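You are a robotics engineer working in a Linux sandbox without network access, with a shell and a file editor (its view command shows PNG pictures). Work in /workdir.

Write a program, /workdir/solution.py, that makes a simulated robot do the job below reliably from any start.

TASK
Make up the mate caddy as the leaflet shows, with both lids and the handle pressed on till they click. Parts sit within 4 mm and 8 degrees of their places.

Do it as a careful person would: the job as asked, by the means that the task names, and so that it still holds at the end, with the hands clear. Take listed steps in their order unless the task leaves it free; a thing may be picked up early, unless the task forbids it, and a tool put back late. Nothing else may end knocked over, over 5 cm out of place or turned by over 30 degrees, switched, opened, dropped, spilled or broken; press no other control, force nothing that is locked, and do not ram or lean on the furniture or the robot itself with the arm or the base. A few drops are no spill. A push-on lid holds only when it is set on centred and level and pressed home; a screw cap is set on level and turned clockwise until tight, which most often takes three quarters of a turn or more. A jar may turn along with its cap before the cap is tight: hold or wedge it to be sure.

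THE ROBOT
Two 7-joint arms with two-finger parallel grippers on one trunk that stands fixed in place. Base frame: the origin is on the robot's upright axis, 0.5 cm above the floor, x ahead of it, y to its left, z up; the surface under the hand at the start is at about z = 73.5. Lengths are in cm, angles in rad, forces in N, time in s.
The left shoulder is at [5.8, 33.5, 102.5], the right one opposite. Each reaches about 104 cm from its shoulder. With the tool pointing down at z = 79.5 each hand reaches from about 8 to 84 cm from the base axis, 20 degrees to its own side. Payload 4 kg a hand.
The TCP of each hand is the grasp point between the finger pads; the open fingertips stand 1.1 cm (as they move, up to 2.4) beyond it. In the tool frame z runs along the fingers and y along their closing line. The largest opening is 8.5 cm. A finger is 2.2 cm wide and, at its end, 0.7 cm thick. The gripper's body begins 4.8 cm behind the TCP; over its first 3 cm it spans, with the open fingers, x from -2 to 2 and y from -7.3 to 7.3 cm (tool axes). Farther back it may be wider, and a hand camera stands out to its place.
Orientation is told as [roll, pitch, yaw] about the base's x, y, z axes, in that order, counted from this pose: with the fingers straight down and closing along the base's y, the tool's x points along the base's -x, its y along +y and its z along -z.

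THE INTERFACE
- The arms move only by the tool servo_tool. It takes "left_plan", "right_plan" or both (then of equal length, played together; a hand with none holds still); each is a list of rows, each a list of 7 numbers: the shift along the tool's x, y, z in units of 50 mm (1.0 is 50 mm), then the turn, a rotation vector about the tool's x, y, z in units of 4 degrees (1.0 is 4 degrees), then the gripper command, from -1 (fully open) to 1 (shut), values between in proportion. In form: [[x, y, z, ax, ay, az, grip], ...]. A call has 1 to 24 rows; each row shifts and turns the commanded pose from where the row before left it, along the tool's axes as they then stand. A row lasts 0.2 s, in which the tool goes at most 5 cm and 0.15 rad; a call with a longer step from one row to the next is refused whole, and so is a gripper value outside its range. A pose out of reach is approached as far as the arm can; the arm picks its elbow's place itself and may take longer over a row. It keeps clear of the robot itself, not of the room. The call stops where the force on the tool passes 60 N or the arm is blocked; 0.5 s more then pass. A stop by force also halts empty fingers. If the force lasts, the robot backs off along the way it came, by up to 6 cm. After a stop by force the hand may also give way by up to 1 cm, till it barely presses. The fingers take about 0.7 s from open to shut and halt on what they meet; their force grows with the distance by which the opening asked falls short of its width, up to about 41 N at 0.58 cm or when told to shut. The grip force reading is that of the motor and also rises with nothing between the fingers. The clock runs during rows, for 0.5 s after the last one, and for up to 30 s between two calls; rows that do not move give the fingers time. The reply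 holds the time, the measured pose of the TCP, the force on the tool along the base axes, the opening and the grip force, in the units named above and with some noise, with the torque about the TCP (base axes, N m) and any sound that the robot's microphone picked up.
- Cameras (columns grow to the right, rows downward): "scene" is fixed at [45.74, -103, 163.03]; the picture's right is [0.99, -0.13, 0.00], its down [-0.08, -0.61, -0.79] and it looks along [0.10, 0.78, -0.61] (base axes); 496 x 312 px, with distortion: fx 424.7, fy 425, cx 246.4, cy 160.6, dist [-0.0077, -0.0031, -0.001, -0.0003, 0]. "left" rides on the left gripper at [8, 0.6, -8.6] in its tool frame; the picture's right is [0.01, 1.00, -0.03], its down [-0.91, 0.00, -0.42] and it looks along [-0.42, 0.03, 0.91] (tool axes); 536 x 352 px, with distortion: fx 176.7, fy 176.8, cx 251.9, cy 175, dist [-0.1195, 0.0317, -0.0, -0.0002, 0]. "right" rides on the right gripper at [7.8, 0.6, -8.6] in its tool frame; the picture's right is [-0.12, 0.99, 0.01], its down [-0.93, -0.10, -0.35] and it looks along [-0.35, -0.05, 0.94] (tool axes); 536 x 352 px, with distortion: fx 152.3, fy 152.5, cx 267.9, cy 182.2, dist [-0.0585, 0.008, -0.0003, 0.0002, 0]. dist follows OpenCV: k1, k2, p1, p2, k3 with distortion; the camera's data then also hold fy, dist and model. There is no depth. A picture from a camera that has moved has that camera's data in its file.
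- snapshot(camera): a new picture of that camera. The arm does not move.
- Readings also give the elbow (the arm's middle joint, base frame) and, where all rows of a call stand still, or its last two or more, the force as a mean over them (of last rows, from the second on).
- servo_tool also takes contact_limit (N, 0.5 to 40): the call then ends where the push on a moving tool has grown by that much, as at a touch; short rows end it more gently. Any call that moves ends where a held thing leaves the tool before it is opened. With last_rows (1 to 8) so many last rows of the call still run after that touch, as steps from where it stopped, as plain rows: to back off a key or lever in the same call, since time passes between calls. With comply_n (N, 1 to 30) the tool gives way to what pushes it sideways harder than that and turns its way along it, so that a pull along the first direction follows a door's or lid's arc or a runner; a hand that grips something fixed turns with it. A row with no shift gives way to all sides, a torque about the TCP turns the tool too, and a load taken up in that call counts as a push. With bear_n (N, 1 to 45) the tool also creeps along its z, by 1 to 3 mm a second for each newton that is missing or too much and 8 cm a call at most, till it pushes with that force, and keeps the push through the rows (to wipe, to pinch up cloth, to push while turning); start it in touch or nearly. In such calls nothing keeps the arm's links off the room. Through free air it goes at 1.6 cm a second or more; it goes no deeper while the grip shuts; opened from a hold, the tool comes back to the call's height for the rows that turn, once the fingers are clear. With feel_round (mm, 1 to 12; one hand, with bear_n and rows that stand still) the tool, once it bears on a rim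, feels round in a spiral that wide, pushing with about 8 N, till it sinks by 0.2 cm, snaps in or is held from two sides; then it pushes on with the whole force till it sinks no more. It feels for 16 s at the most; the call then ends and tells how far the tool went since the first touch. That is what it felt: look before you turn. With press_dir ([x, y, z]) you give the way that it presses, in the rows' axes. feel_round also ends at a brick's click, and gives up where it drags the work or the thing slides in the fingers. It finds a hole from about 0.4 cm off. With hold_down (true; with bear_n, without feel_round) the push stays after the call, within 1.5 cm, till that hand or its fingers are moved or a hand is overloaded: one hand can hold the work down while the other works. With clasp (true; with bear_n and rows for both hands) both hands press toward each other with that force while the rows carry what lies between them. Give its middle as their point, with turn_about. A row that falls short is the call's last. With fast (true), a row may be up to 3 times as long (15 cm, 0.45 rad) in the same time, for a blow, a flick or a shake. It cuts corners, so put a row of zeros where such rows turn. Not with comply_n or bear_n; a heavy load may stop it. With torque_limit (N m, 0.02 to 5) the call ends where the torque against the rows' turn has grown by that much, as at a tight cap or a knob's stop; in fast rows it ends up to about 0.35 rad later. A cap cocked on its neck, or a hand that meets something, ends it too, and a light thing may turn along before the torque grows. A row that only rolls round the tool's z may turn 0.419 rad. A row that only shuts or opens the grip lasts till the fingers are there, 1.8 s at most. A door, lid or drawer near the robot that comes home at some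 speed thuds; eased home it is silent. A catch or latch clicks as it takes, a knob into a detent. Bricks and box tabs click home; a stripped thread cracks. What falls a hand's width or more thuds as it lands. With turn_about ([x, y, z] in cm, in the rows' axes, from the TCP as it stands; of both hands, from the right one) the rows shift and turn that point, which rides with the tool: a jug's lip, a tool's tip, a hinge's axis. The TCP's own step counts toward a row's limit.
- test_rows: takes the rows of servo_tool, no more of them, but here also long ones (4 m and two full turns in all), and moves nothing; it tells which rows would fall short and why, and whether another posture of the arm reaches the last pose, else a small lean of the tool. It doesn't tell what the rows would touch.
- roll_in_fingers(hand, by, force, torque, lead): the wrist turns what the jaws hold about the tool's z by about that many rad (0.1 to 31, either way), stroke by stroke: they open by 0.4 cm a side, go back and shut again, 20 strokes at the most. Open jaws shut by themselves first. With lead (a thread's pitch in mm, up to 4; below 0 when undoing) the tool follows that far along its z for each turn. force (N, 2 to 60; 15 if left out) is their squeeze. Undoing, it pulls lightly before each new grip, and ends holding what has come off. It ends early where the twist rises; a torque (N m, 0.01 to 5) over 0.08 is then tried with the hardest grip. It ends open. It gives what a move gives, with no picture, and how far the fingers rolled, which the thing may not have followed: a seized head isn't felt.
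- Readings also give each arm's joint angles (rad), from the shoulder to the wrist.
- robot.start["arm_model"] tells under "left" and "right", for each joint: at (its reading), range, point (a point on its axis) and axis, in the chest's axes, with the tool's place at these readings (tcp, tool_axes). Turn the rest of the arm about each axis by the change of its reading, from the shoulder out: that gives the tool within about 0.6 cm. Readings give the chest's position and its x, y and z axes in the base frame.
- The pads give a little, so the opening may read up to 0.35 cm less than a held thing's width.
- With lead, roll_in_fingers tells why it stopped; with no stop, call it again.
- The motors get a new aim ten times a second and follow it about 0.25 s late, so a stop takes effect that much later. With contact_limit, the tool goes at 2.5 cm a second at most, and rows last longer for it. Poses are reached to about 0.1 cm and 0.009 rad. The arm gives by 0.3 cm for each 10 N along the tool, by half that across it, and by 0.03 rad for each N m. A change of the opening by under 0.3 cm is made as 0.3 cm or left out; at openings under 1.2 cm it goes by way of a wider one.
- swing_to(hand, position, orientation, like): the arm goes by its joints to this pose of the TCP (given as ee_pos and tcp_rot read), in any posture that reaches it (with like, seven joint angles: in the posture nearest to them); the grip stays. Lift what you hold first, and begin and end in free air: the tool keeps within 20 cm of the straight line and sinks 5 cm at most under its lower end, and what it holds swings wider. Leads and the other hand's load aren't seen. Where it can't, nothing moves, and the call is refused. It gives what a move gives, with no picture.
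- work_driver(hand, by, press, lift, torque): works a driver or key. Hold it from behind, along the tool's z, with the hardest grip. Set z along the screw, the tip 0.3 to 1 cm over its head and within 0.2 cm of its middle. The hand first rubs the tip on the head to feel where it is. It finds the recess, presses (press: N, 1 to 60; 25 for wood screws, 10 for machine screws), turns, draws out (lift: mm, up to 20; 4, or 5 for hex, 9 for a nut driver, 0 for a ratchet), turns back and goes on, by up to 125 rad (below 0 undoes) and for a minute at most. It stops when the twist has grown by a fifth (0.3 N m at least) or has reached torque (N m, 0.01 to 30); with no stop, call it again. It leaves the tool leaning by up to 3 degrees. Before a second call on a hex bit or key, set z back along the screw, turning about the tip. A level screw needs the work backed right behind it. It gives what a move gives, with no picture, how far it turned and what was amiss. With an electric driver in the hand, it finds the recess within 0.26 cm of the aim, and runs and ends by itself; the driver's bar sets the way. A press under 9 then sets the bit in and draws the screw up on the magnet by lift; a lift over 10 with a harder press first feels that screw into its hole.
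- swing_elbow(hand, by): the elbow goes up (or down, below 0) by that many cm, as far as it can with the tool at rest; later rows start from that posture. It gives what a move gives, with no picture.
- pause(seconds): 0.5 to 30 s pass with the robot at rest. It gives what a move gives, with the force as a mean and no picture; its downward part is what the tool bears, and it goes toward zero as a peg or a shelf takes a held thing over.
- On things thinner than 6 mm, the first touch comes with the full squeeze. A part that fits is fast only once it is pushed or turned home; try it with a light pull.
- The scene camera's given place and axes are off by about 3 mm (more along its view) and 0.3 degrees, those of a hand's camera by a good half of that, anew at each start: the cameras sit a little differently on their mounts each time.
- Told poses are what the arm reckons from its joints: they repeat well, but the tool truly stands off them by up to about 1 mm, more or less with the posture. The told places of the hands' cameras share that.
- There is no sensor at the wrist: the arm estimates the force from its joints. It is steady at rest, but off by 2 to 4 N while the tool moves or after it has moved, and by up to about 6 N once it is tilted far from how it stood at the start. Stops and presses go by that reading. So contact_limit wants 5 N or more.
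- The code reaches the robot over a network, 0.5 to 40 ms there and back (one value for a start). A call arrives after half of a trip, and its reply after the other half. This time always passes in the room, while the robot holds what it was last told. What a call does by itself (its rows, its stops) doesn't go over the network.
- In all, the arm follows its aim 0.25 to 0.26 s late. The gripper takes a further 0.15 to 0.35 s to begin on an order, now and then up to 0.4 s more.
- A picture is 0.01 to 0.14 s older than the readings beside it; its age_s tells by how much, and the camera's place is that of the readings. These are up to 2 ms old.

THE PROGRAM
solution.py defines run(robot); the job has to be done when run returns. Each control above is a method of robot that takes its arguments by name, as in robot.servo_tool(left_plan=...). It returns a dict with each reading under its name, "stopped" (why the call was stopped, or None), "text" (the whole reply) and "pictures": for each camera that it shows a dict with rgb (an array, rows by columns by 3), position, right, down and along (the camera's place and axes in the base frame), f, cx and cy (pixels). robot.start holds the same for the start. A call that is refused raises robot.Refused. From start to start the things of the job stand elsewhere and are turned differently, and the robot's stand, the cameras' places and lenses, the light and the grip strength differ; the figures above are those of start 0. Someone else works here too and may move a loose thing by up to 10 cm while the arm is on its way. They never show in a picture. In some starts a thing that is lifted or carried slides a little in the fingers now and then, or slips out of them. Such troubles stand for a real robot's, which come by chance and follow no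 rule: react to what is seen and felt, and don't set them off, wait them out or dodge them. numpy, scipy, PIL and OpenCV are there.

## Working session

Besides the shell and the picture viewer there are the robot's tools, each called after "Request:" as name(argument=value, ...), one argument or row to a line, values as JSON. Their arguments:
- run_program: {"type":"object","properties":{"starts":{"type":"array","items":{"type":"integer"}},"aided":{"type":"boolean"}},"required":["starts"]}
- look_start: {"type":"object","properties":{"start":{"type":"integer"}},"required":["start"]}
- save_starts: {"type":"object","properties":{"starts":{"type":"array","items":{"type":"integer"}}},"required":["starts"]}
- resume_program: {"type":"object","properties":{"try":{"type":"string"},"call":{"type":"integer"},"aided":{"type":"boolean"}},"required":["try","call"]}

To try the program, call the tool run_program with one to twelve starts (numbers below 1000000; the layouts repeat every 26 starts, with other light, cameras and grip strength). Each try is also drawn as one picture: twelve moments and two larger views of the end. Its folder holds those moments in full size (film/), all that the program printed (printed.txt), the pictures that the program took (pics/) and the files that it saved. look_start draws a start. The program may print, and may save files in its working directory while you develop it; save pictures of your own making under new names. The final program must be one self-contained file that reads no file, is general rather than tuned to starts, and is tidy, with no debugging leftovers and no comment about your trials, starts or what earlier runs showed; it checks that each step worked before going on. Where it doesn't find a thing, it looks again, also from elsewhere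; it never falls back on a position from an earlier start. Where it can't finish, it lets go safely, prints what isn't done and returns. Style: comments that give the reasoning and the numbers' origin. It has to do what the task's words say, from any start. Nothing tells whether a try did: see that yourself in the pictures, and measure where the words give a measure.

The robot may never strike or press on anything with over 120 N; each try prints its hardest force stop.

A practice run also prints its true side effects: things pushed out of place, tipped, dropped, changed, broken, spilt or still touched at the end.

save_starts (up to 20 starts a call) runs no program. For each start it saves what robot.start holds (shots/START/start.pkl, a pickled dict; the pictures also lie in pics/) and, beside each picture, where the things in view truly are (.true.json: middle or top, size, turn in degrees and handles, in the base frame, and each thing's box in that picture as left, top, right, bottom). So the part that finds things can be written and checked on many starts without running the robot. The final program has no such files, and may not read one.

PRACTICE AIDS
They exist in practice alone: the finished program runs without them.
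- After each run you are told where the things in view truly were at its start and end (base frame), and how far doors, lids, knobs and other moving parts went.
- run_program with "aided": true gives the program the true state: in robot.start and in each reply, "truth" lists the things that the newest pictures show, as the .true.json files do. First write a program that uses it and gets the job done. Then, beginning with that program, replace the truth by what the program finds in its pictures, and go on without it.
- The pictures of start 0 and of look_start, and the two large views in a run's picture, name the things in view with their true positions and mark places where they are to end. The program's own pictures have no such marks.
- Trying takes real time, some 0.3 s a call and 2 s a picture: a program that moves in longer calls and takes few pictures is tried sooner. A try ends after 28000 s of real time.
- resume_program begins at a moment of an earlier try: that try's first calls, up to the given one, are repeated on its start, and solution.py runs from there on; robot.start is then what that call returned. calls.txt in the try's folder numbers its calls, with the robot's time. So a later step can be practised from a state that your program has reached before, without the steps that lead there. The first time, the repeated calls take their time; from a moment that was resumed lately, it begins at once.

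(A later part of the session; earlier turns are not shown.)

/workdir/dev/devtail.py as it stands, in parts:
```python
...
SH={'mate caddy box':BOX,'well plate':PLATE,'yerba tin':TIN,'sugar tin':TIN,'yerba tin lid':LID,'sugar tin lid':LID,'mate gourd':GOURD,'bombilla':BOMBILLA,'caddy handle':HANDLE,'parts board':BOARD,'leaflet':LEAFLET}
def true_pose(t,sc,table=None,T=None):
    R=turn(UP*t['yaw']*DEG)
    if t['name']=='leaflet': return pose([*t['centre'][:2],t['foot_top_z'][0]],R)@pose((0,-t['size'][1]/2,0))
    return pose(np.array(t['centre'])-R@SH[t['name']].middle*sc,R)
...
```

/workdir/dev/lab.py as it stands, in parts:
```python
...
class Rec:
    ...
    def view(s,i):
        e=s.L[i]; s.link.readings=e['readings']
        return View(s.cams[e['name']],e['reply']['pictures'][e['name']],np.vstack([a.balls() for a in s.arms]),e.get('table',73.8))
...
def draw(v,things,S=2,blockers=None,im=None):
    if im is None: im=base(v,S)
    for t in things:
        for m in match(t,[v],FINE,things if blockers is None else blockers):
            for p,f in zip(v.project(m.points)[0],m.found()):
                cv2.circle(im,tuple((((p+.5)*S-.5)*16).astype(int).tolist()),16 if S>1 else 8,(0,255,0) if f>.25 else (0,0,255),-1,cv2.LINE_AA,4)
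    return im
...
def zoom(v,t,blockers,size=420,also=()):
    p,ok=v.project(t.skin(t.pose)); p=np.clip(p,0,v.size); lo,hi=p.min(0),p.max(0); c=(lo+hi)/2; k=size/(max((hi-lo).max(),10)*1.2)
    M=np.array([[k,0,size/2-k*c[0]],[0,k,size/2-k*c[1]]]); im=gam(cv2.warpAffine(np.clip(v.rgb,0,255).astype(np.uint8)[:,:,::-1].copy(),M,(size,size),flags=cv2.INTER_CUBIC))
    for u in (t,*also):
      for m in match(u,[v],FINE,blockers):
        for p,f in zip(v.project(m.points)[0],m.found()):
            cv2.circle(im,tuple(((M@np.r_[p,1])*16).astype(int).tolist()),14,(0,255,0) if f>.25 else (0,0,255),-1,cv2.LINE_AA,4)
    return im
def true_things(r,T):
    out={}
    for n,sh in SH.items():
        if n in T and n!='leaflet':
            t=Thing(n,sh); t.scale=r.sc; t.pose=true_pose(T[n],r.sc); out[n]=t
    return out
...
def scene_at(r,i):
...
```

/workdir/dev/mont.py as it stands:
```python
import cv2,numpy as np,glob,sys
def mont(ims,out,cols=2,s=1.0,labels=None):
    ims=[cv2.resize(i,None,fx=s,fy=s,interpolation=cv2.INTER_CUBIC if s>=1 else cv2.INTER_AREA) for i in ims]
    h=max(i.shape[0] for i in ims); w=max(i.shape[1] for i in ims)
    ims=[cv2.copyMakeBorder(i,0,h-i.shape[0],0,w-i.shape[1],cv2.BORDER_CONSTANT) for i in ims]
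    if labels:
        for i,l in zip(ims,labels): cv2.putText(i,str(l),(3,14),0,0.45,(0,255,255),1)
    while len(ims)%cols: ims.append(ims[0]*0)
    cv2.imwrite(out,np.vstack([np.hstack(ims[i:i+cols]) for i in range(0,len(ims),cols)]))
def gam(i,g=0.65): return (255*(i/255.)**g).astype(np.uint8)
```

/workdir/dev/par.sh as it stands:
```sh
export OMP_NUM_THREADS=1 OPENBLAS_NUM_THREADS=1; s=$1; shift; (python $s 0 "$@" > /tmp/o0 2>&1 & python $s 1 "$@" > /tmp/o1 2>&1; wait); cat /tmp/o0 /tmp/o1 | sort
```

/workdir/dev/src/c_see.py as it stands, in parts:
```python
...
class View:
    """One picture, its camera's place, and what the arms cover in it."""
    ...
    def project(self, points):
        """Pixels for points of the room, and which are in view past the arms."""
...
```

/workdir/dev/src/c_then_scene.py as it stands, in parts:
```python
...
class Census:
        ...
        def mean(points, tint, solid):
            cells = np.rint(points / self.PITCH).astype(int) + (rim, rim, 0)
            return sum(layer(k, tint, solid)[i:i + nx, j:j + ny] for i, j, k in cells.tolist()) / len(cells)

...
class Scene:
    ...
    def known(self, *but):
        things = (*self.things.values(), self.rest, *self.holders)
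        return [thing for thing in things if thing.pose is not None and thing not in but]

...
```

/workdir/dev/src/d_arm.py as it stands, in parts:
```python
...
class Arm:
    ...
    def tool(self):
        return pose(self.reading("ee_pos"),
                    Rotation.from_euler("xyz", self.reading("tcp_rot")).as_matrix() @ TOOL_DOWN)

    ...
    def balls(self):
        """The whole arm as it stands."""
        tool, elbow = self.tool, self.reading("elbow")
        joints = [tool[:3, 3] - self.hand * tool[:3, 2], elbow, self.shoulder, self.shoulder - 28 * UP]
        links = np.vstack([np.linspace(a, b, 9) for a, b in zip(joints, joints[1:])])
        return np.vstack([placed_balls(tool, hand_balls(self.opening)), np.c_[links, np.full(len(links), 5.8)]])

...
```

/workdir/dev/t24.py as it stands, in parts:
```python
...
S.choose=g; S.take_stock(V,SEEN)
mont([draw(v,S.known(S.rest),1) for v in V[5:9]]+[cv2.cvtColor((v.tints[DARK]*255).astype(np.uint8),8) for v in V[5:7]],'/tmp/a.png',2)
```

```bash
cd /workdir/runs/027_start79 && grep -v "^   #" printed.txt | cut -c1-170 | grep -v "side \[" | sed -n '231,400p' | grep -v "^PLAN\|free"; cd /workdir/dev; cat > v7.py <<'E'
from lab import *
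# usage: run name idx... : believed (left) and true (right) overlays
r=Rec(sys.argv[1]); ims=[]
for a in sys.argv[2:]:
    n,i=a.split(':'); i=int(i); n=n.replace('_',' ')
    S=scene_at(r,i+2); t=S.things[n]; p=t.pose; hold=[(a,a.hold) for a in r.arms if a.load is t]
    S=scene_at(r,i); v=r.view(i); t=S.things[n]
    t.pose=hold[0][0].tool@hold[0][1] if hold else p
    ims.append(zoom(v,t,S.known(S.rest),320))
    t.pose=true_pose(r.L[i]['T'][n],r.sc); ims.append(zoom(v,t,S.known(S.rest),320))
ims+=[ims[0]*0]*(-len(ims)%4)
cv2.imwrite('/tmp/a.png',np.vstack([np.hstack(ims[k:k+4]) for k in range(0,len(ims),4)]))
E
python v7.py 027_start79 sugar_tin_lid:82 sugar_tin_lid:83 sugar_tin:82 sugar_tin:83 mate_gourd:166 mate_gourd:167
```

```text
      track [220] mate caddy box: 0.33(444)/0.33 d 0.04 err [-0.19 -0.1  -0.01] lean 0.0/0 dyaw -0.0 cpu 0.8
      load [222] bombilla: 0.17(103)/0.24 d 0.06 err [-0.01  0.01  0.17] lean 0.5/0 cpu 0.1
      track [222] mate caddy box: 0.32(438)/0.32 d 0.05 err [-0.21 -0.1  -0.02] lean 0.0/0 dyaw -0.1 cpu 0.8
      MOVED bombilla [56.0, -4.6, 83.3] -109.0 0 -> [56.5, -4.8, 83.3] -109.0 3
      track [224] mate caddy box: 0.31(438)/0.32 d 0.04 err [-0.18 -0.11 -0.02] lean 0.0/0 dyaw -0.1 cpu 0.8
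      track [228] mate caddy box: 0.21(1874)/0.21 d 0.09 err [-0.12 -0.09  0.03] lean 0.0/0 dyaw -0.0 cpu 2.9
      insp [228] bombilla: 0.11(525)/0.25 d 0.92 err [ 0.02 -0.04  0.07] lean 3.4/3 cpu 0.3
RESULT bombilla False seen [-0.05  0.41  0.09] 3.4 true [-0.01  0.38  0.  ] 3
bombilla: it doesn't sit as it should
== find bombilla
      RECOVER [232] bombilla: 0.20(533)/0.20 d 0.30 err [-0.11 -0.1  -0.06] lean 4.1/3 cpu 33.2
== take bombilla
      track [234] bombilla: 0.07(27)/0.10 d 0.00 err [-0.11 -0.1  -0.06] lean 4.1/3 cpu 0.0
      track [236] bombilla: 0.27(59)/0.31 d 0.05 err [-0.13 -0.08 -0.05] lean 4.0/3 cpu 0.0
      track [238] bombilla: 0.48(133)/0.50 d 0.09 err [-0.18 -0.07 -0.05] lean 3.6/3 cpu 0.0
      load [240] bombilla: 0.30(106)/0.32 d 0.13 err [-0.06  0.   -0.07] lean 3.0/3 cpu 0.1
== insert bombilla
      load [242] bombilla: 0.37(105)/0.38 d 0.10 err [-0.04 -0.06 -0.04] lean 0.5/0 cpu 0.1
      track [242] mate caddy box: 0.27(448)/0.28 d 0.09 err [-0.09 -0.11 -0.  ] lean 0.0/0 dyaw -0.1 cpu 0.8
      load [244] bombilla: 0.30(105)/0.32 d 0.05 err [-0.12 -0.06 -0.08] lean 0.3/1 cpu 0.1
      track [244] mate caddy box: 0.28(449)/0.28 d 0.14 err [-0.01 -0.17  0.07] lean 0.0/0 dyaw -0.2 cpu 0.8
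      track [246] mate caddy box: 0.25(452)/0.28 d 0.09 err [-0.08 -0.09  0.06] lean 0.0/0 dyaw 0.0 cpu 0.8
      track [250] mate caddy box: 0.21(1903)/0.21 d 0.12 err [-0.09 -0.02 -0.01] lean 0.0/0 dyaw -0.1 cpu 3.0
      insp [250] bombilla: 0.24(526)/0.24 d 0.14 err [-0.05 -0.09  0.02] lean 0.7/0 cpu 0.3
RESULT bombilla True seen [0.13 0.05 0.08] 0.7 true [0.   0.02 0.  ] 0
== take caddy handle
      track [252] caddy handle: 0.30(436)/0.30 d 0.17 err [-0.03  0.09 -0.09] lean 0.0/0 dyaw 0.0 cpu 0.4
      track [254] caddy handle: 0.31(459)/0.16 d 0.04 err [ 0.    0.11 -0.08] lean 0.0/0 dyaw 0.0 cpu 0.4
      track [256] caddy handle: 0.31(370)/0.31 d 0.03 err [ 0.01  0.13 -0.08] lean 0.0/0 dyaw 0.1 cpu 0.3
      load [258] caddy handle: 0.27(357)/0.28 d 0.21 err [-0.06  0.1  -0.17] lean 0.7/0 dyaw -0.1 cpu 0.3
== insert caddy handle
      load [260] caddy handle: 0.32(259)/0.44 d 2.07 err [-1.19 -0.54  1.07] lean 0.9/1 dyaw 0.1 BIGERR cpu 0.3
      track [260] mate caddy box: 0.18(851)/0.20 d 0.26 err [ 0.14 -0.09  0.01] lean 0.0/0 dyaw -0.2 cpu 1.5
      load [262] caddy handle: 0.41(235)/0.44 d 0.14 err [-1.17 -0.56  1.14] lean 0.3/1 dyaw -0.2 BIGERR cpu 0.3
      track [262] mate caddy box: 0.15(838)/0.18 d 0.20 err [ 0.09 -0.05  0.02] lean 0.0/0 dyaw -0.7 cpu 1.5
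      MOVED mate caddy box [65.7, -0.7, 77.5] -126.0 0 -> [64.2, -3.2, 77.5] -129.0 0
      MOVED well plate [66.7, -1.4, 78.5] -126.0 0 -> [65.1, -3.8, 78.5] -129.0 0
      MOVED yerba tin [71.3, 4.9, 79.3] 23.0 0 -> [70.1, 2.2, 79.3] 20.0 0
      MOVED sugar tin [66.9, -1.0, 79.3] -52.0 0 -> [65.3, -3.5, 79.3] -55.0 0
      MOVED mate gourd [62.4, -7.4, 79.3] 67.0 0 -> [60.5, -9.5, 79.3] 65.0 0
      MOVED bombilla [56.2, -4.8, 83.3] -109.0 0 -> [54.5, -6.6, 83.3] -111.0 0
      MOVED yerba tin lid [71.3, 4.9, 84.1] 14.0 0 -> [70.1, 2.2, 84.1] 11.0 0
      MOVED sugar tin lid [66.9, -1.0, 84.1] -112.0 0 -> [65.3, -3.5, 84.1] -115.0 0
      load [265] caddy handle: 0.10(459)/0.29 d 3.84 err [-0.03  0.25  0.15] lean 9.5/9 dyaw -1.7 cpu 0.4
      track [265] mate caddy box: 0.06(1191)/0.19 d 3.23 err [ 0.11  0.04 -0.04] lean 0.0/0 dyaw -0.0 cpu 2.2
      load [267] caddy handle: 0.35(251)/0.35 d 0.17 err [-0.07  0.22  0.1 ] lean 0.3/1 dyaw -1.6 cpu 0.3
      track [267] mate caddy box: 0.18(776)/0.22 d 0.21 err [ 0.21 -0.03 -0.02] lean 0.0/0 dyaw -0.3 cpu 1.4
      load [269] caddy handle: 0.35(250)/0.38 d 0.38 err [-0.12  0.21  0.14] lean 0.9/1 dyaw -1.9 cpu 0.3
      track [269] mate caddy box: 0.17(808)/0.22 d 0.04 err [ 0.19 -0.03 -0.01] lean 0.0/0 dyaw -0.3 cpu 1.4
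      load [271] caddy handle: 0.37(250)/0.37 d 0.23 err [-0.14  0.18  0.06] lean 0.7/1 dyaw -1.5 cpu 0.3
      track [271] mate caddy box: 0.19(811)/0.22 d 0.03 err [ 0.21 -0.02 -0.02] lean 0.0/0 dyaw -0.3 cpu 1.5
      load [275] caddy handle: 0.25(721)/0.26 d 0.53 err [-0.12  0.17 -0.  ] lean 1.1/2 dyaw -0.7 cpu 0.6
      track [275] mate caddy box: 0.19(1601)/0.19 d 0.25 err [ 0.13 -0.09 -0.08] lean 0.0/0 dyaw -0.4 cpu 3.2
      load [277] caddy handle: 0.33(256)/0.36 d 0.18 err [-0.17  0.11  0.  ] lean 0.2/1 dyaw -1.1 cpu 0.3
      track [277] mate caddy box: 0.17(772)/0.16 d 0.20 err [ 0.23 -0.1  -0.01] lean 0.0/0 dyaw -0.7 cpu 1.4
      load [279] caddy handle: 0.34(254)/0.35 d 0.21 err [-0.24  0.12  0.02] lean 0.8/1 dyaw -1.8 cpu 0.3
      track [279] mate caddy box: 0.15(802)/0.23 d 0.97 err [-0.44  0.47 -0.  ] lean 0.0/0 dyaw -0.3 BIGERR cpu 1.3
      load [281] caddy handle: 0.35(254)/0.35 d 0.07 err [-0.15  0.12  0.08] lean 0.2/0 dyaw -1.3 cpu 0.3
      track [281] mate caddy box: 0.25(761)/0.15 d 0.06 err [-0.43  0.49 -0.  ] lean 0.0/0 dyaw -0.5 BIGERR cpu 1.2
      load [283] caddy handle: 0.34(253)/0.34 d 0.09 err [-0.22  0.11  0.04] lean 0.4/0 dyaw -1.2 cpu 0.3
      track [283] mate caddy box: 0.26(767)/0.21 d 0.01 err [-0.44  0.48 -0.01] lean 0.0/0 dyaw -0.5 BIGERR cpu 1.4
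caddy handle: it won't go in
== set_down caddy handle
      load [285] caddy handle: 0.27(379)/0.31 d 0.72 err [-0.47  0.33  0.32] lean 0.8/1 dyaw -1.4 BIGERR cpu 0.3
== find caddy handle
      RECOVER [291] caddy handle: 0.26(1114)/0.27 d 0.97 err [-0.06 -0.04  0.07] lean 0.2/0 dyaw -0.1 cpu 36.4
      RECOVER [295] caddy handle: 0.25(2251)/0.25 d 0.09 err [-0.05 -0.02 -0.  ] lean 0.3/0 dyaw 0.0 cpu 70.3
== take caddy handle
      track [297] caddy handle: 0.43(204)/0.30 d 0.13 err [ 0.04 -0.    0.05] lean 0.4/0 dyaw 0.0 cpu 0.3
      track [299] caddy handle: 0.43(234)/0.21 d 0.03 err [0.05 0.01 0.07] lean 0.4/0 dyaw -0.0 cpu 0.3
      track [301] caddy handle: 0.47(153)/0.48 d 0.09 err [ 0.01 -0.03  0.01] lean 0.4/0 dyaw 0.1 cpu 0.3
      load [303] caddy handle: 0.43(120)/0.45 d 0.09 err [-0.03 -0.04  0.01] lean 0.7/0 dyaw -0.0 cpu 0.2
== insert caddy handle
      load [305] caddy handle: 0.45(119)/0.46 d 0.06 err [ 0.   -0.03  0.07] lean 0.2/0 dyaw -0.2 cpu 0.2
      track [305] mate caddy box: 0.17(481)/0.23 d 0.76 err [0.05 0.02 0.04] lean 0.0/0 dyaw -0.8 cpu 1.0
      load [307] caddy handle: 0.42(119)/0.43 d 0.06 err [-0.01 -0.03  0.05] lean 0.1/0 dyaw 0.2 cpu 0.2
      track [307] mate caddy box: 0.26(495)/0.25 d 0.29 err [ 0.2  -0.11 -0.01] lean 0.0/0 dyaw -0.5 cpu 1.0
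      MOVED mate caddy box [64.3, -3.4, 77.5] -129.0 0 -> [64.0, -3.0, 77.5] -128.0 0
      MOVED well plate [65.2, -4.1, 78.5] -130.0 0 -> [64.9, -3.7, 78.5] -128.0 0
      MOVED yerba tin [70.3, 1.9, 79.3] 19.0 0 -> [69.8, 2.5, 79.3] 21.0 0
      MOVED sugar tin [65.5, -3.8, 79.3] -55.0 0 -> [65.1, -3.3, 79.3] -54.0 0
      MOVED mate gourd [60.6, -9.8, 79.3] 64.0 0 -> [60.4, -9.4, 79.3] 66.0 0
      MOVED bombilla [54.6, -6.9, 83.3] -112.0 0 -> [54.2, -6.6, 83.3] -110.0 0
      MOVED yerba tin lid [70.3, 1.9, 84.1] 11.0 0 -> [69.8, 2.5, 84.1] 12.0 0
      MOVED sugar tin lid [65.5, -3.8, 84.1] -115.0 0 -> [65.1, -3.3, 84.1] -114.0 0
      MOVED caddy handle [65.2, -4.1, 84.7] 51.0 0 -> [64.8, -3.7, 84.7] 52.0 0
      track [309] mate caddy box: 0.22(454)/0.25 d 0.79 err [0.01 0.02 0.02] lean 0.0/0 dyaw -0.5 cpu 1.0
      insp [309] caddy handle: 0.07(185)/0.42 d 1.24 err [ 0.15  0.   -0.  ] lean 0.2/0 dyaw -0.6 cpu 0.1
RESULT caddy handle True seen [-0.02  0.1   0.04] 0.2 true [ 0.06 -0.04 -0.01] 0
      track [313] mate caddy box: 0.21(1720)/0.22 d 0.15 err [-0.04 -0.1   0.02] lean 0.0/0 dyaw -0.4 cpu 3.7
      insp [313] well plate: 0.36(687)/0.36 d 0.10 err [-0.06 -0.02  0.1 ] lean 0.0/0 dyaw -0.4 cpu 0.7
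RESULT well plate True seen [-0.07 -0.01  0.15] 0.0 true [-0.    0.04  0.06] 0
      insp [313] yerba tin lid: 0.27(561)/0.27 d 0.10 err [ 0.01 -0.1   0.03] lean 0.0/0 cpu 0.4
RESULT yerba tin lid True seen [-0.22  0.08  0.09] 0.0 true [-0.1   0.09  0.02] 0
      insp [313] sugar tin lid: 0.40(467)/0.41 d 0.13 err [-0.02 -0.04  0.01] lean 0.0/0 cpu 0.3
RESULT sugar tin lid True seen [-0.12 -0.05  0.07] 0.0 true [-0.04 -0.05  0.02] 0
      insp [313] mate gourd: 0.25(458)/0.26 d 0.14 err [-0.09 -0.06  0.02] lean 0.0/0 cpu 0.4
RESULT mate gourd True seen [0.   0.   0.05] 0.0 true [-0.06  0.01  0.02] 0
      track [317] mate caddy box: 0.24(1513)/0.25 d 0.13 err [-0.09 -0.03  0.01] lean 0.0/0 dyaw -0.6 cpu 3.0
      insp [317] bombilla: 0.37(420)/0.37 d 0.16 err [-0.06 -0.02  0.04] lean 0.4/0 cpu 0.3
RESULT bombilla True seen [0.11 0.12 0.08] 0.4 true [0.01 0.07 0.  ] 0
      insp [317] caddy handle: 0.28(949)/0.28 d 0.20 err [-0.03 -0.06  0.04] lean 0.0/0 dyaw -0.3 cpu 0.5
RESULT caddy handle True seen [0.03 0.04 0.09] 0.0 true [ 0.06 -0.04 -0.01] 0
The caddy is made up.
END real 2515 cpu 413
                                                                                                                                                                          
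```

View /tmp/a.png

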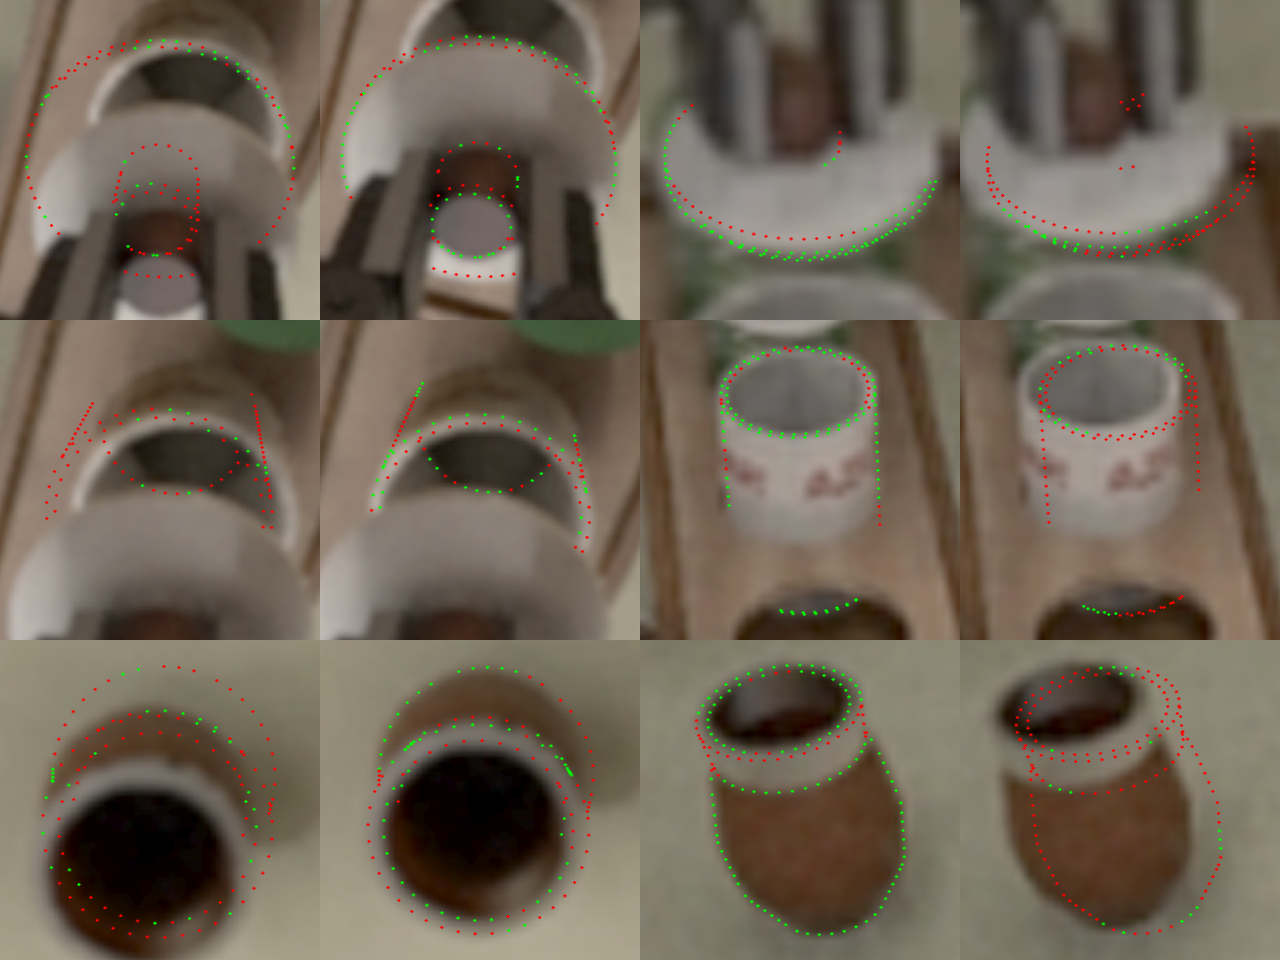

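```bash
cd /workdir/dev; cat > t28.py <<'E'
from lab import *
r=Rec(sys.argv[1])
I=[i for i,e in enumerate(r.L) if e['name']=='scene']
print(I[:5])
for i in I[:3]+I[-1:]:
    p=r.L[i]['reply']['pictures']['scene']; print(i,{k:v for k,v in p.items() if k!='rgb'},np.shape(p['rgb']),r.L[i]['trims']['scene']*[1,1,1,100,100,100])
ims=[]
for i in (I[0],I[1],83,167):
    S=scene_at(r,max(i,I[1])); v=r.view(i); TT=true_things(r,r.L[i]['T'])
    im=draw(v,list(TT.values()),1,[]); m=cv2.resize((v.arm_range<900).astype(np.uint8),im.shape[1::-1]); cv2.drawContours(im,cv2.findContours(m,cv2.RETR_LIST,cv2.CHAIN_APPROX_NONE)[0],-1,(255,0,255),1)
    ims.append(cv2.resize(im,(800,int(800*im.shape[0]/im.shape[1]))))
cv2.imwrite('/tmp/a.png',np.vstack([np.hstack(ims[:2]),np.hstack(ims[2:])]))
E
python t28.py 027_start79
```

```text
[9, 19, 21, 23, 25]
9 {'position': array([  6.08, -72.14, 153.95]), 'right': array([ 0.71, -0.71,  0.  ]), 'down': array([-0.46, -0.46, -0.76]), 'along': array([ 0.54,  0.53, -0.65]), 'f': 424.7, 'cx': 260.8, 'cy': 157.4, 'fy': 425.5, 'dist': array([ 0.05, -0.02, -0.  , -0.  ,  0.  ]), 'model': 'radial', 'age_s': 0.129} (312, 496, 3) [0. 0. 0. 0. 0. 0.]
19 {'position': array([  6.08, -72.14, 153.95]), 'right': array([ 0.71, -0.71,  0.  ]), 'down': array([-0.46, -0.46, -0.76]), 'along': array([ 0.54,  0.53, -0.65]), 'f': 424.7, 'cx': 260.8, 'cy': 157.4, 'fy': 425.5, 'dist': array([ 0.05, -0.02, -0.  , -0.  ,  0.  ]), 'model': 'radial', 'age_s': 0.105} (312, 496, 3) [0. 0. 0. 0. 0. 0.]
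21 {'position': array([  6.08, -72.14, 153.95]), 'right': array([ 0.71, -0.71,  0.  ]), 'down': array([-0.46, -0.46, -0.76]), 'along': array([ 0.54,  0.53, -0.65]), 'f': 424.7, 'cx': 260.8, 'cy': 157.4, 'fy': 425.5, 'dist': array([ 0.05, -0.02, -0.  , -0.  ,  0.  ]), 'model': 'radial', 'age_s': 0.109} (312, 496, 3) [0. 0. 0. 0. 0. 0.]
317 {'position': array([  6.08, -72.14, 153.95]), 'right': array([ 0.71, -0.71,  0.  ]), 'down': array([-0.46, -0.46, -0.76]), 'along': array([ 0.54,  0.53, -0.65]), 'f': 424.7, 'cx': 260.8, 'cy': 157.4, 'fy': 425.5, 'dist': array([ 0.05, -0.02, -0.  , -0.  ,  0.  ]), 'model': 'radial', 'age_s': 0.128} (312, 496, 3) [0. 0. 0. 0. 0. 0.]
```

View /tmp/a.png

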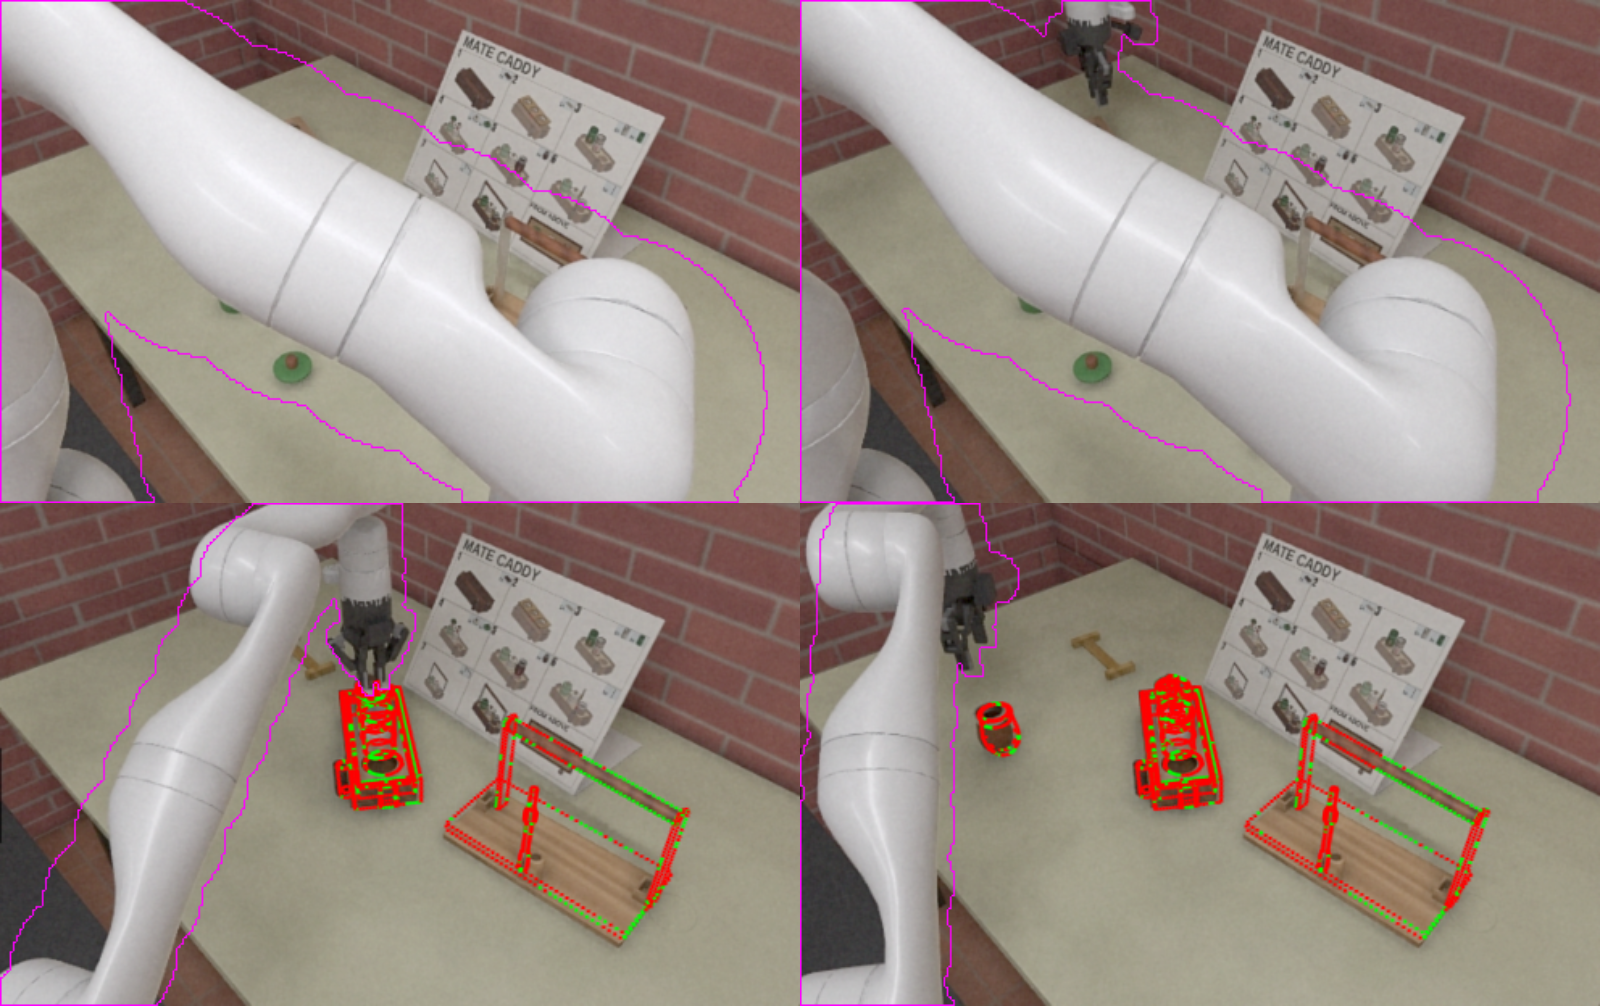

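```bash
cd /workdir/dev; ls ../runs/*/log.pkl | wc -l; df -h /workdir | tail -1; cat > t29.py <<'E'
from lab import *
D=sorted(d[:-8] for d in glob.glob('/workdir/runs/02[0-7]*/log.pkl'))
G=np.mgrid[34:88:2.0, -56:48:2.0, 76:76.5].reshape(3, -1).T
done=set()
for d in D[int(sys.argv[1])::2]:
    try: r=Rec(d)
    except Exception as e: continue
    pic=r.L[0]['reply']['pictures']['scene']; out=[]
    C=np.array([r.T[n]['centre'] for n in SH if n in r.T and n not in('leaflet','parts board')])
    for i in range(10):
        r.link.readings=r.L[i]['readings'] if i else r.L[0]['reply']
        v=View(r.cams['scene'],pic,np.vstack([a.balls() for a in r.arms]),74); s=v.project(C)[1]
        out.append(f'{v.project(G)[1].mean():.2f}/{s.sum()}{"" if s[0] else "x"}')
    print(d[14:],pic['position'].round(),*out)
E
timeout 550 sh par.sh t29.py | awk '{print}' | cut -c1-150
```

```text
134
/dev/vda        252G   16G   66G  19% /
020_start0 [  46. -103.  163.] 0.88/9 0.91/9 0.91/9 0.91/9 0.91/9 0.83/9 0.57/7x 0.85/8 0.88/9 0.91/9
020_start1 [ 33.  83. 145.] 1.00/9 0.69/6 0.85/9 0.93/8 0.93/9 0.99/9 0.99/9 0.99/9 0.99/9 0.99/9
020_start10 [-27. -84. 229.] 0.69/7 0.73/8 0.73/8 0.69/8 0.68/7 0.76/8 0.71/7x 0.72/7 0.77/6x 0.73/8
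020_start11 [ 53. -64. 165.] 0.78/8 0.87/9 0.87/9 0.85/9 0.86/9 0.85/9 0.55/5 0.65/8 0.84/9 0.87/9
020_start12 [ 41.  53. 169.] 0.75/8 0.94/9 0.67/5 0.57/7 0.90/9 0.98/9 0.98/9 0.92/8 0.95/9 0.98/9
020_start2 [ 24. -89. 145.] 0.96/9 0.77/7 0.77/7 0.77/7 0.77/7 0.61/6 0.94/9 0.97/9 0.94/9 0.78/7
020_start3 [ 23. -95. 153.] 0.77/7 0.79/8 0.79/8 0.79/8 0.79/8 0.65/7 0.94/9 0.98/9 0.96/9 0.80/8
020_start4 [ 22.  95. 184.] 0.82/8 0.82/8 0.49/6 0.82/7 0.83/9 0.98/9 0.98/9 0.95/9 0.96/9 0.98/9
020_start5 [  26. -120.  165.] 0.74/7 0.95/9 0.95/9 0.95/9 0.95/9 0.77/7 0.84/8 0.96/9 0.97/9 0.95/9
020_start6 [   1. -142.  189.] 0.79/6 0.68/9 0.68/9 0.68/9 0.68/9 0.71/8 0.88/8 0.95/9 0.94/9 0.67/9
020_start7 [  5. -72. 166.] 0.63/7 0.43/4x 0.43/4x 0.43/4x 0.43/4x 0.46/5x 0.61/9 0.86/9 0.82/9 0.42/4x
020_start9 [ 57. -67. 161.] 0.89/9 0.91/9 0.91/9 0.90/9 0.91/9 0.90/9 0.58/6x 0.73/7 0.90/9 0.91/9
021_start13 [  32. -126.  169.] 0.77/7 0.99/9 0.99/9 0.99/9 0.99/9 0.82/9 0.80/8 0.96/9 0.96/9 0.99/9
021_start14 [  10. -120.  162.] 0.91/8 0.64/5x 0.64/5x 0.64/5x 0.64/5x 0.72/6 0.97/9 0.99/9 0.97/9 0.64/5x
021_start15 [ -4. -96. 234.] 0.71/5x 0.91/8 0.91/8 0.87/8 0.86/8 0.85/8 0.70/8x 0.68/5 0.82/8 0.91/8
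021_start18 [  2. -74. 144.] 0.95/9 0.57/4 0.57/4 0.57/4 0.57/4 0.72/6x 0.86/8 0.91/9 0.90/8 0.56/4
021_start19 [ 25. -77. 180.] 0.65/5 0.78/9 0.78/9 0.77/8 0.77/8 0.67/9 0.34/4x 0.58/5 0.64/7 0.78/9
021_start20 [ 46.  72. 142.] 0.87/9 0.85/7 0.47/5 0.80/7 0.89/9 0.91/9 0.91/9 0.91/9 0.91/9 0.91/9
021_start21 [ 42.  68. 163.] 0.81/9 0.93/9 0.47/2x 0.76/7 0.90/9 1.00/9 1.00/9 0.98/8 0.98/9 1.00/9
021_start22 [ 39.  66. 152.] 0.90/9 0.80/9 0.27/3x 0.75/8 0.80/8 0.91/9 0.91/9 0.90/9 0.90/9 0.91/9
021_start23 [ 31.  18. 214.] 0.72/8 0.97/9 0.95/9 0.78/7 0.92/9 0.96/9 0.96/9 0.74/8 0.91/8 0.97/9
021_start24 [  5. -90. 138.] 0.99/9 0.44/2x 0.44/2x 0.44/2x 0.44/2x 0.75/6 0.99/9 0.99/9 0.97/9 0.44/2x
021_start25 [ 43.  53. 142.] 0.66/9 0.66/9 0.00/0x 0.49/7 0.58/8 0.66/9 0.66/9 0.65/9 0.65/9 0.66/9
021_start26 [ 57. -53. 168.] 0.75/9 0.81/9 0.81/9 0.79/8 0.80/9 0.80/9 0.64/8 0.55/6 0.80/9 0.81/9
022_start11 [ 53. -64. 165.] 0.78/8 0.87/9 0.87/9 0.85/9 0.86/9 0.85/9 0.55/5 0.65/8 0.84/9 0.87/9
022_start16 [ 37. -61. 166.] 0.69/7 0.88/9 0.88/9 0.86/9 0.86/9 0.81/9 0.43/3x 0.65/7 0.76/8 0.88/9
022_start18 [  2. -74. 144.] 0.95/9 0.57/4 0.57/4 0.57/4 0.57/4 0.73/6x 0.86/8 0.91/9 0.90/8 0.57/4
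022_start22 [ 39.  66. 152.] 0.90/9 0.80/9 0.27/2x 0.75/8 0.80/8 0.91/9 0.91/9 0.90/9 0.90/9 0.91/9
022_start6 [   1. -142.  189.] 0.79/6 0.67/9 0.67/9 0.67/9 0.67/9 0.72/8 0.88/8 0.95/9 0.94/9 0.67/9
023_start13 [  32. -126.  169.] 0.77/7 0.99/9 0.99/9 0.99/9 0.99/9 0.82/9 0.80/8 0.96/9 0.96/9 0.99/9
023_start23 [ 31.  18. 214.] 0.72/8 0.97/9 0.95/9 0.77/7 0.92/9 0.96/9 0.96/9 0.74/8 0.91/8 0.97/9
023_start25 [ 43.  53. 142.] 0.66/9 0.66/9 0.00/0x 0.48/7 0.58/8 0.66/9 0.66/9 0.65/9 0.65/9 0.66/9
023_start40 [ 38.  61. 148.] 0.78/8 0.74/7 0.21/3x 0.71/7 0.73/9 0.86/9 0.86/9 0.84/9 0.84/9 0.86/9
023_start41 [ 20. -89. 144.] 0.95/9 0.54/5 0.54/5 0.54/5 0.54/5 0.58/6 0.95/9 0.96/9 0.93/9 0.55/5
023_start42 [ 42. -75. 151.] 0.64/7 0.87/9 0.87/9 0.87/9 0.87/9 0.76/8 0.44/5x 0.77/8 0.83/9 0.87/9
023_start43 [ 58.  73. 142.] 0.93/9 0.93/9 0.33/2x 0.82/7 0.93/9 0.93/9 0.93/9 0.93/9 0.93/9 0.93/9
023_start44 [ 29.  75. 151.] 0.89/9 0.64/7 0.68/5 0.86/8 0.83/9 0.95/9 0.95/9 0.95/8 0.95/9 0.95/9
023_start45 [ 22.  70. 163.] 0.43/6x 0.73/7x 0.42/5 0.89/8 0.78/9 0.99/9 0.99/9 0.97/9 0.97/9 0.99/9
023_start46 [ 46.  70. 144.] 0.88/9 0.89/7 0.40/4x 0.80/7 0.91/9 0.94/9 0.94/9 0.93/9 0.94/9 0.94/9
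023_start47 [ 20.  73. 148.] 0.84/8 0.39/5x 0.97/9 0.96/8 0.84/8 0.44/4x 0.44/4x 0.44/4x 0.44/4x 0.44/4x
023_start7 [  5. -72. 166.] 0.63/7 0.43/4x 0.43/4x 0.43/4x 0.43/4x 0.47/5x 0.61/9 0.87/9 0.82/9 0.43/4x
024_start23 [ 31.  18. 214.] 0.72/8 0.97/9 0.95/9 0.78/7 0.92/9 0.96/9 0.96/9 0.74/8 0.91/8 0.97/9
024_start40 [ 38.  61. 148.] 0.78/8 0.74/7 0.22/3x 0.71/7 0.73/9 0.86/9 0.86/9 0.84/9 0.84/9 0.86/9
024_start41 [ 20. -89. 144.] 0.95/9 0.55/5 0.55/5 0.55/5 0.55/5 0.58/6 0.95/9 0.96/9 0.93/9 0.55/5
024_start46 [ 46.  70. 144.] 0.88/9 0.89/7 0.39/4x 0.81/7 0.91/9 0.94/9 0.94/9 0.93/9 0.94/9 0.94/9
024_start48 [ 10. -83. 144.] 0.92/9 0.22/0x 0.22/0x 0.22/0x 0.22/0x 0.66/4 1.00/9 1.00/9 0.96/8 0.22/0x
024_start49 [ 39. -63. 165.] 0.79/9 0.94/9 0.94/9 0.93/8 0.93/9 0.87/8 0.48/5x 0.73/7 0.84/9 0.94/9
024_start50 [ 48.  49. 159.] 0.80/9 0.80/9 0.65/8 0.42/5 0.75/9 0.80/9 0.80/9 0.75/8 0.78/9 0.80/9
024_start51 [ 50.  77. 168.] 0.76/7 0.77/9 0.41/5 0.56/6x 0.75/8 0.80/9 0.80/9 0.77/7 0.78/9 0.80/9
024_start53 [ 26. -83. 151.] 0.92/9 0.89/9 0.89/9 0.89/9 0.89/9 0.58/4x 0.86/9 0.90/9 0.88/8 0.89/9
024_start54 [ 37.  79. 140.] 0.91/9 0.68/7 0.78/7 0.89/8 0.88/9 0.94/9 0.94/9 0.94/9 0.94/9 0.94/9
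024_start55 [  23. -104.  141.] 0.80/8 0.75/7 0.75/7 0.75/7 0.75/7 0.81/9 0.99/9 1.00/9 0.99/9 0.75/7
024_start56 [ 29. -78. 149.] 0.82/9 0.82/9 0.82/9 0.82/9 0.82/9 0.48/4x 0.73/7 0.77/9 0.76/7 0.82/9
025_start23 [ 31.  18. 214.] 0.72/8 0.97/9 0.95/9 0.78/7 0.92/9 0.96/9 0.96/9 0.74/8 0.91/8 0.97/9
025_start34 [ 26.  94. 184.] 0.80/7 0.85/8x 0.49/5 0.79/8 0.85/9 0.99/9 0.99/9 0.97/9 0.97/9 0.99/9
025_start50 [ 48.  49. 159.] 0.80/9 0.80/9 0.64/8 0.42/4 0.76/9 0.80/9 0.80/9 0.75/8 0.78/9 0.80/9
025_start51 [ 50.  77. 168.] 0.76/7 0.77/9 0.41/5 0.56/6x 0.75/8 0.80/9 0.80/9 0.77/7 0.78/9 0.80/9
025_start52 [ 56. -53. 167.] 0.75/9 0.82/9 0.82/9 0.80/8 0.82/9 0.82/9 0.63/7 0.55/6 0.81/9 0.82/9
025_start53 [ 26. -83. 151.] 0.92/9 0.89/9 0.89/9 0.89/9 0.89/9 0.58/4x 0.86/9 0.90/9 0.88/8 0.89/9
025_start55 [  23. -104.  141.] 0.80/8 0.75/7 0.75/7 0.75/7 0.75/7 0.81/9 0.99/9 1.00/9 0.99/9 0.76/7
025_start56 [ 29. -78. 149.] 0.82/9 0.82/9 0.82/9 0.82/9 0.82/9 0.48/4x 0.73/8 0.77/9 0.76/7 0.82/9
025_start57 [ 28.  58. 196.] 0.64/6x 0.90/9 0.69/7 0.62/7x 0.84/9 0.94/9 0.94/9 0.84/7 0.85/9 0.94/9
025_start58 [ 47.  40. 170.] 0.65/8 0.87/9 0.85/9 0.52/5x 0.84/9 0.87/9 0.87/9 0.76/7 0.83/9 0.87/9
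025_start59 [   6. -122.  176.] 0.73/5 0.63/8x 0.63/8x 0.63/8x 0.63/8x 0.69/8 0.92/7 0.96/9 0.94/9 0.63/8x
025_start60 [ 30. -85. 143.] 0.81/9 0.81/9 0.81/9 0.81/9 0.81/9 0.53/6x 0.76/8 0.81/9 0.79/9 0.81/9
026_start59 [   6. -122.  176.] 0.73/5 0.63/8x 0.63/8x 0.63/8x 0.63/8x 0.69/8 0.92/7 0.96/9 0.94/9 0.63/8x
026_start62 [ 16. -82. 147.] 0.92/9 0.22/2x 0.22/2x 0.22/2x 0.22/2x 0.51/5x 0.96/9 0.96/9 0.91/8 0.22/2x
026_start63 [ -2. -98. 162.] 0.87/8 0.30/2x 0.30/2x 0.30/2x 0.30/2x 0.62/6x 0.91/8 0.93/9 0.90/9 0.30/2x
026_start66 [ 21.  58. 198.] 0.59/6x 0.89/9 0.69/6 0.63/8x 0.83/8x 0.95/9 0.95/9 0.86/7 0.86/8 0.95/9
026_start69 [ 51.  56. 165.] 0.82/8 0.93/9 0.66/6 0.61/7 0.91/9 0.94/9 0.94/9 0.90/8 0.93/9 0.94/9
026_start70 [ 22. -85. 143.] 0.95/9 0.58/6 0.58/6 0.58/6 0.58/6 0.55/6 0.95/9 0.97/9 0.93/9 0.58/6
027_start71 [ 42. -67. 170.] 0.43/8 0.65/9 0.65/9 0.64/7 0.64/9 0.64/9 0.32/6x 0.43/5 0.57/9 0.65/9
027_start72 [ 27.  70. 195.] 0.70/6 0.90/8 0.69/6 0.61/4 0.86/7 0.98/9 0.98/9 0.90/7 0.91/9 0.98/9
027_start73 [-25. -60. 230.] 0.72/7 0.85/9 0.85/9 0.80/8 0.76/9 0.83/8 0.77/6 0.77/5 0.80/7x 0.85/9
027_start74 [ -1. -63. 157.] 0.72/8 0.11/1x 0.11/1x 0.11/1x 0.11/1x 0.38/3x 0.60/6 0.73/8 0.75/8 0.11/1x
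027_start75 [ 26. -67. 156.] 0.85/9 0.91/9 0.91/9 0.90/9 0.91/9 0.64/7 0.46/5 0.82/7 0.77/9 0.91/9
027_start76 [ 46.  59. 143.] 0.74/9 0.75/9 0.11/0x 0.61/7 0.74/9 0.78/9 0.78/9 0.77/9 0.77/9 0.78/9
027_start77 [  4. -80. 145.] 0.89/9 0.39/3x 0.39/3x 0.39/3x 0.39/3x 0.72/6x 0.95/9 0.97/9 0.94/9 0.39/3x
027_start79 [  6. -72. 154.] 0.87/8 0.02/0x 0.02/0x 0.02/0x 0.02/0x 0.43/5x 0.83/8 0.89/9 0.83/8 0.02/0x
027_start80 [ 29. -76. 162.] 0.77/8 0.94/9 0.94/9 0.94/9 0.94/9 0.75/8 0.48/5 0.84/9 0.83/8 0.94/9
027_start81 [ 31.  54. 150.] 0.79/8 0.74/8 0.06/0x 0.68/7 0.60/6x 0.80/9 0.80/9 0.78/9 0.78/9 0.80/9
027_start82 [   6. -139.  186.] 0.99/9 0.72/6 0.72/6 0.72/6 0.72/6 0.72/3x 0.87/8 0.95/9 0.94/7 0.72/6
027_start83 [ 44.  54. 156.] 0.71/8 0.85/9 0.42/5 0.58/6x 0.80/9 0.87/9 0.87/9 0.85/7 0.85/9 0.87/9
```

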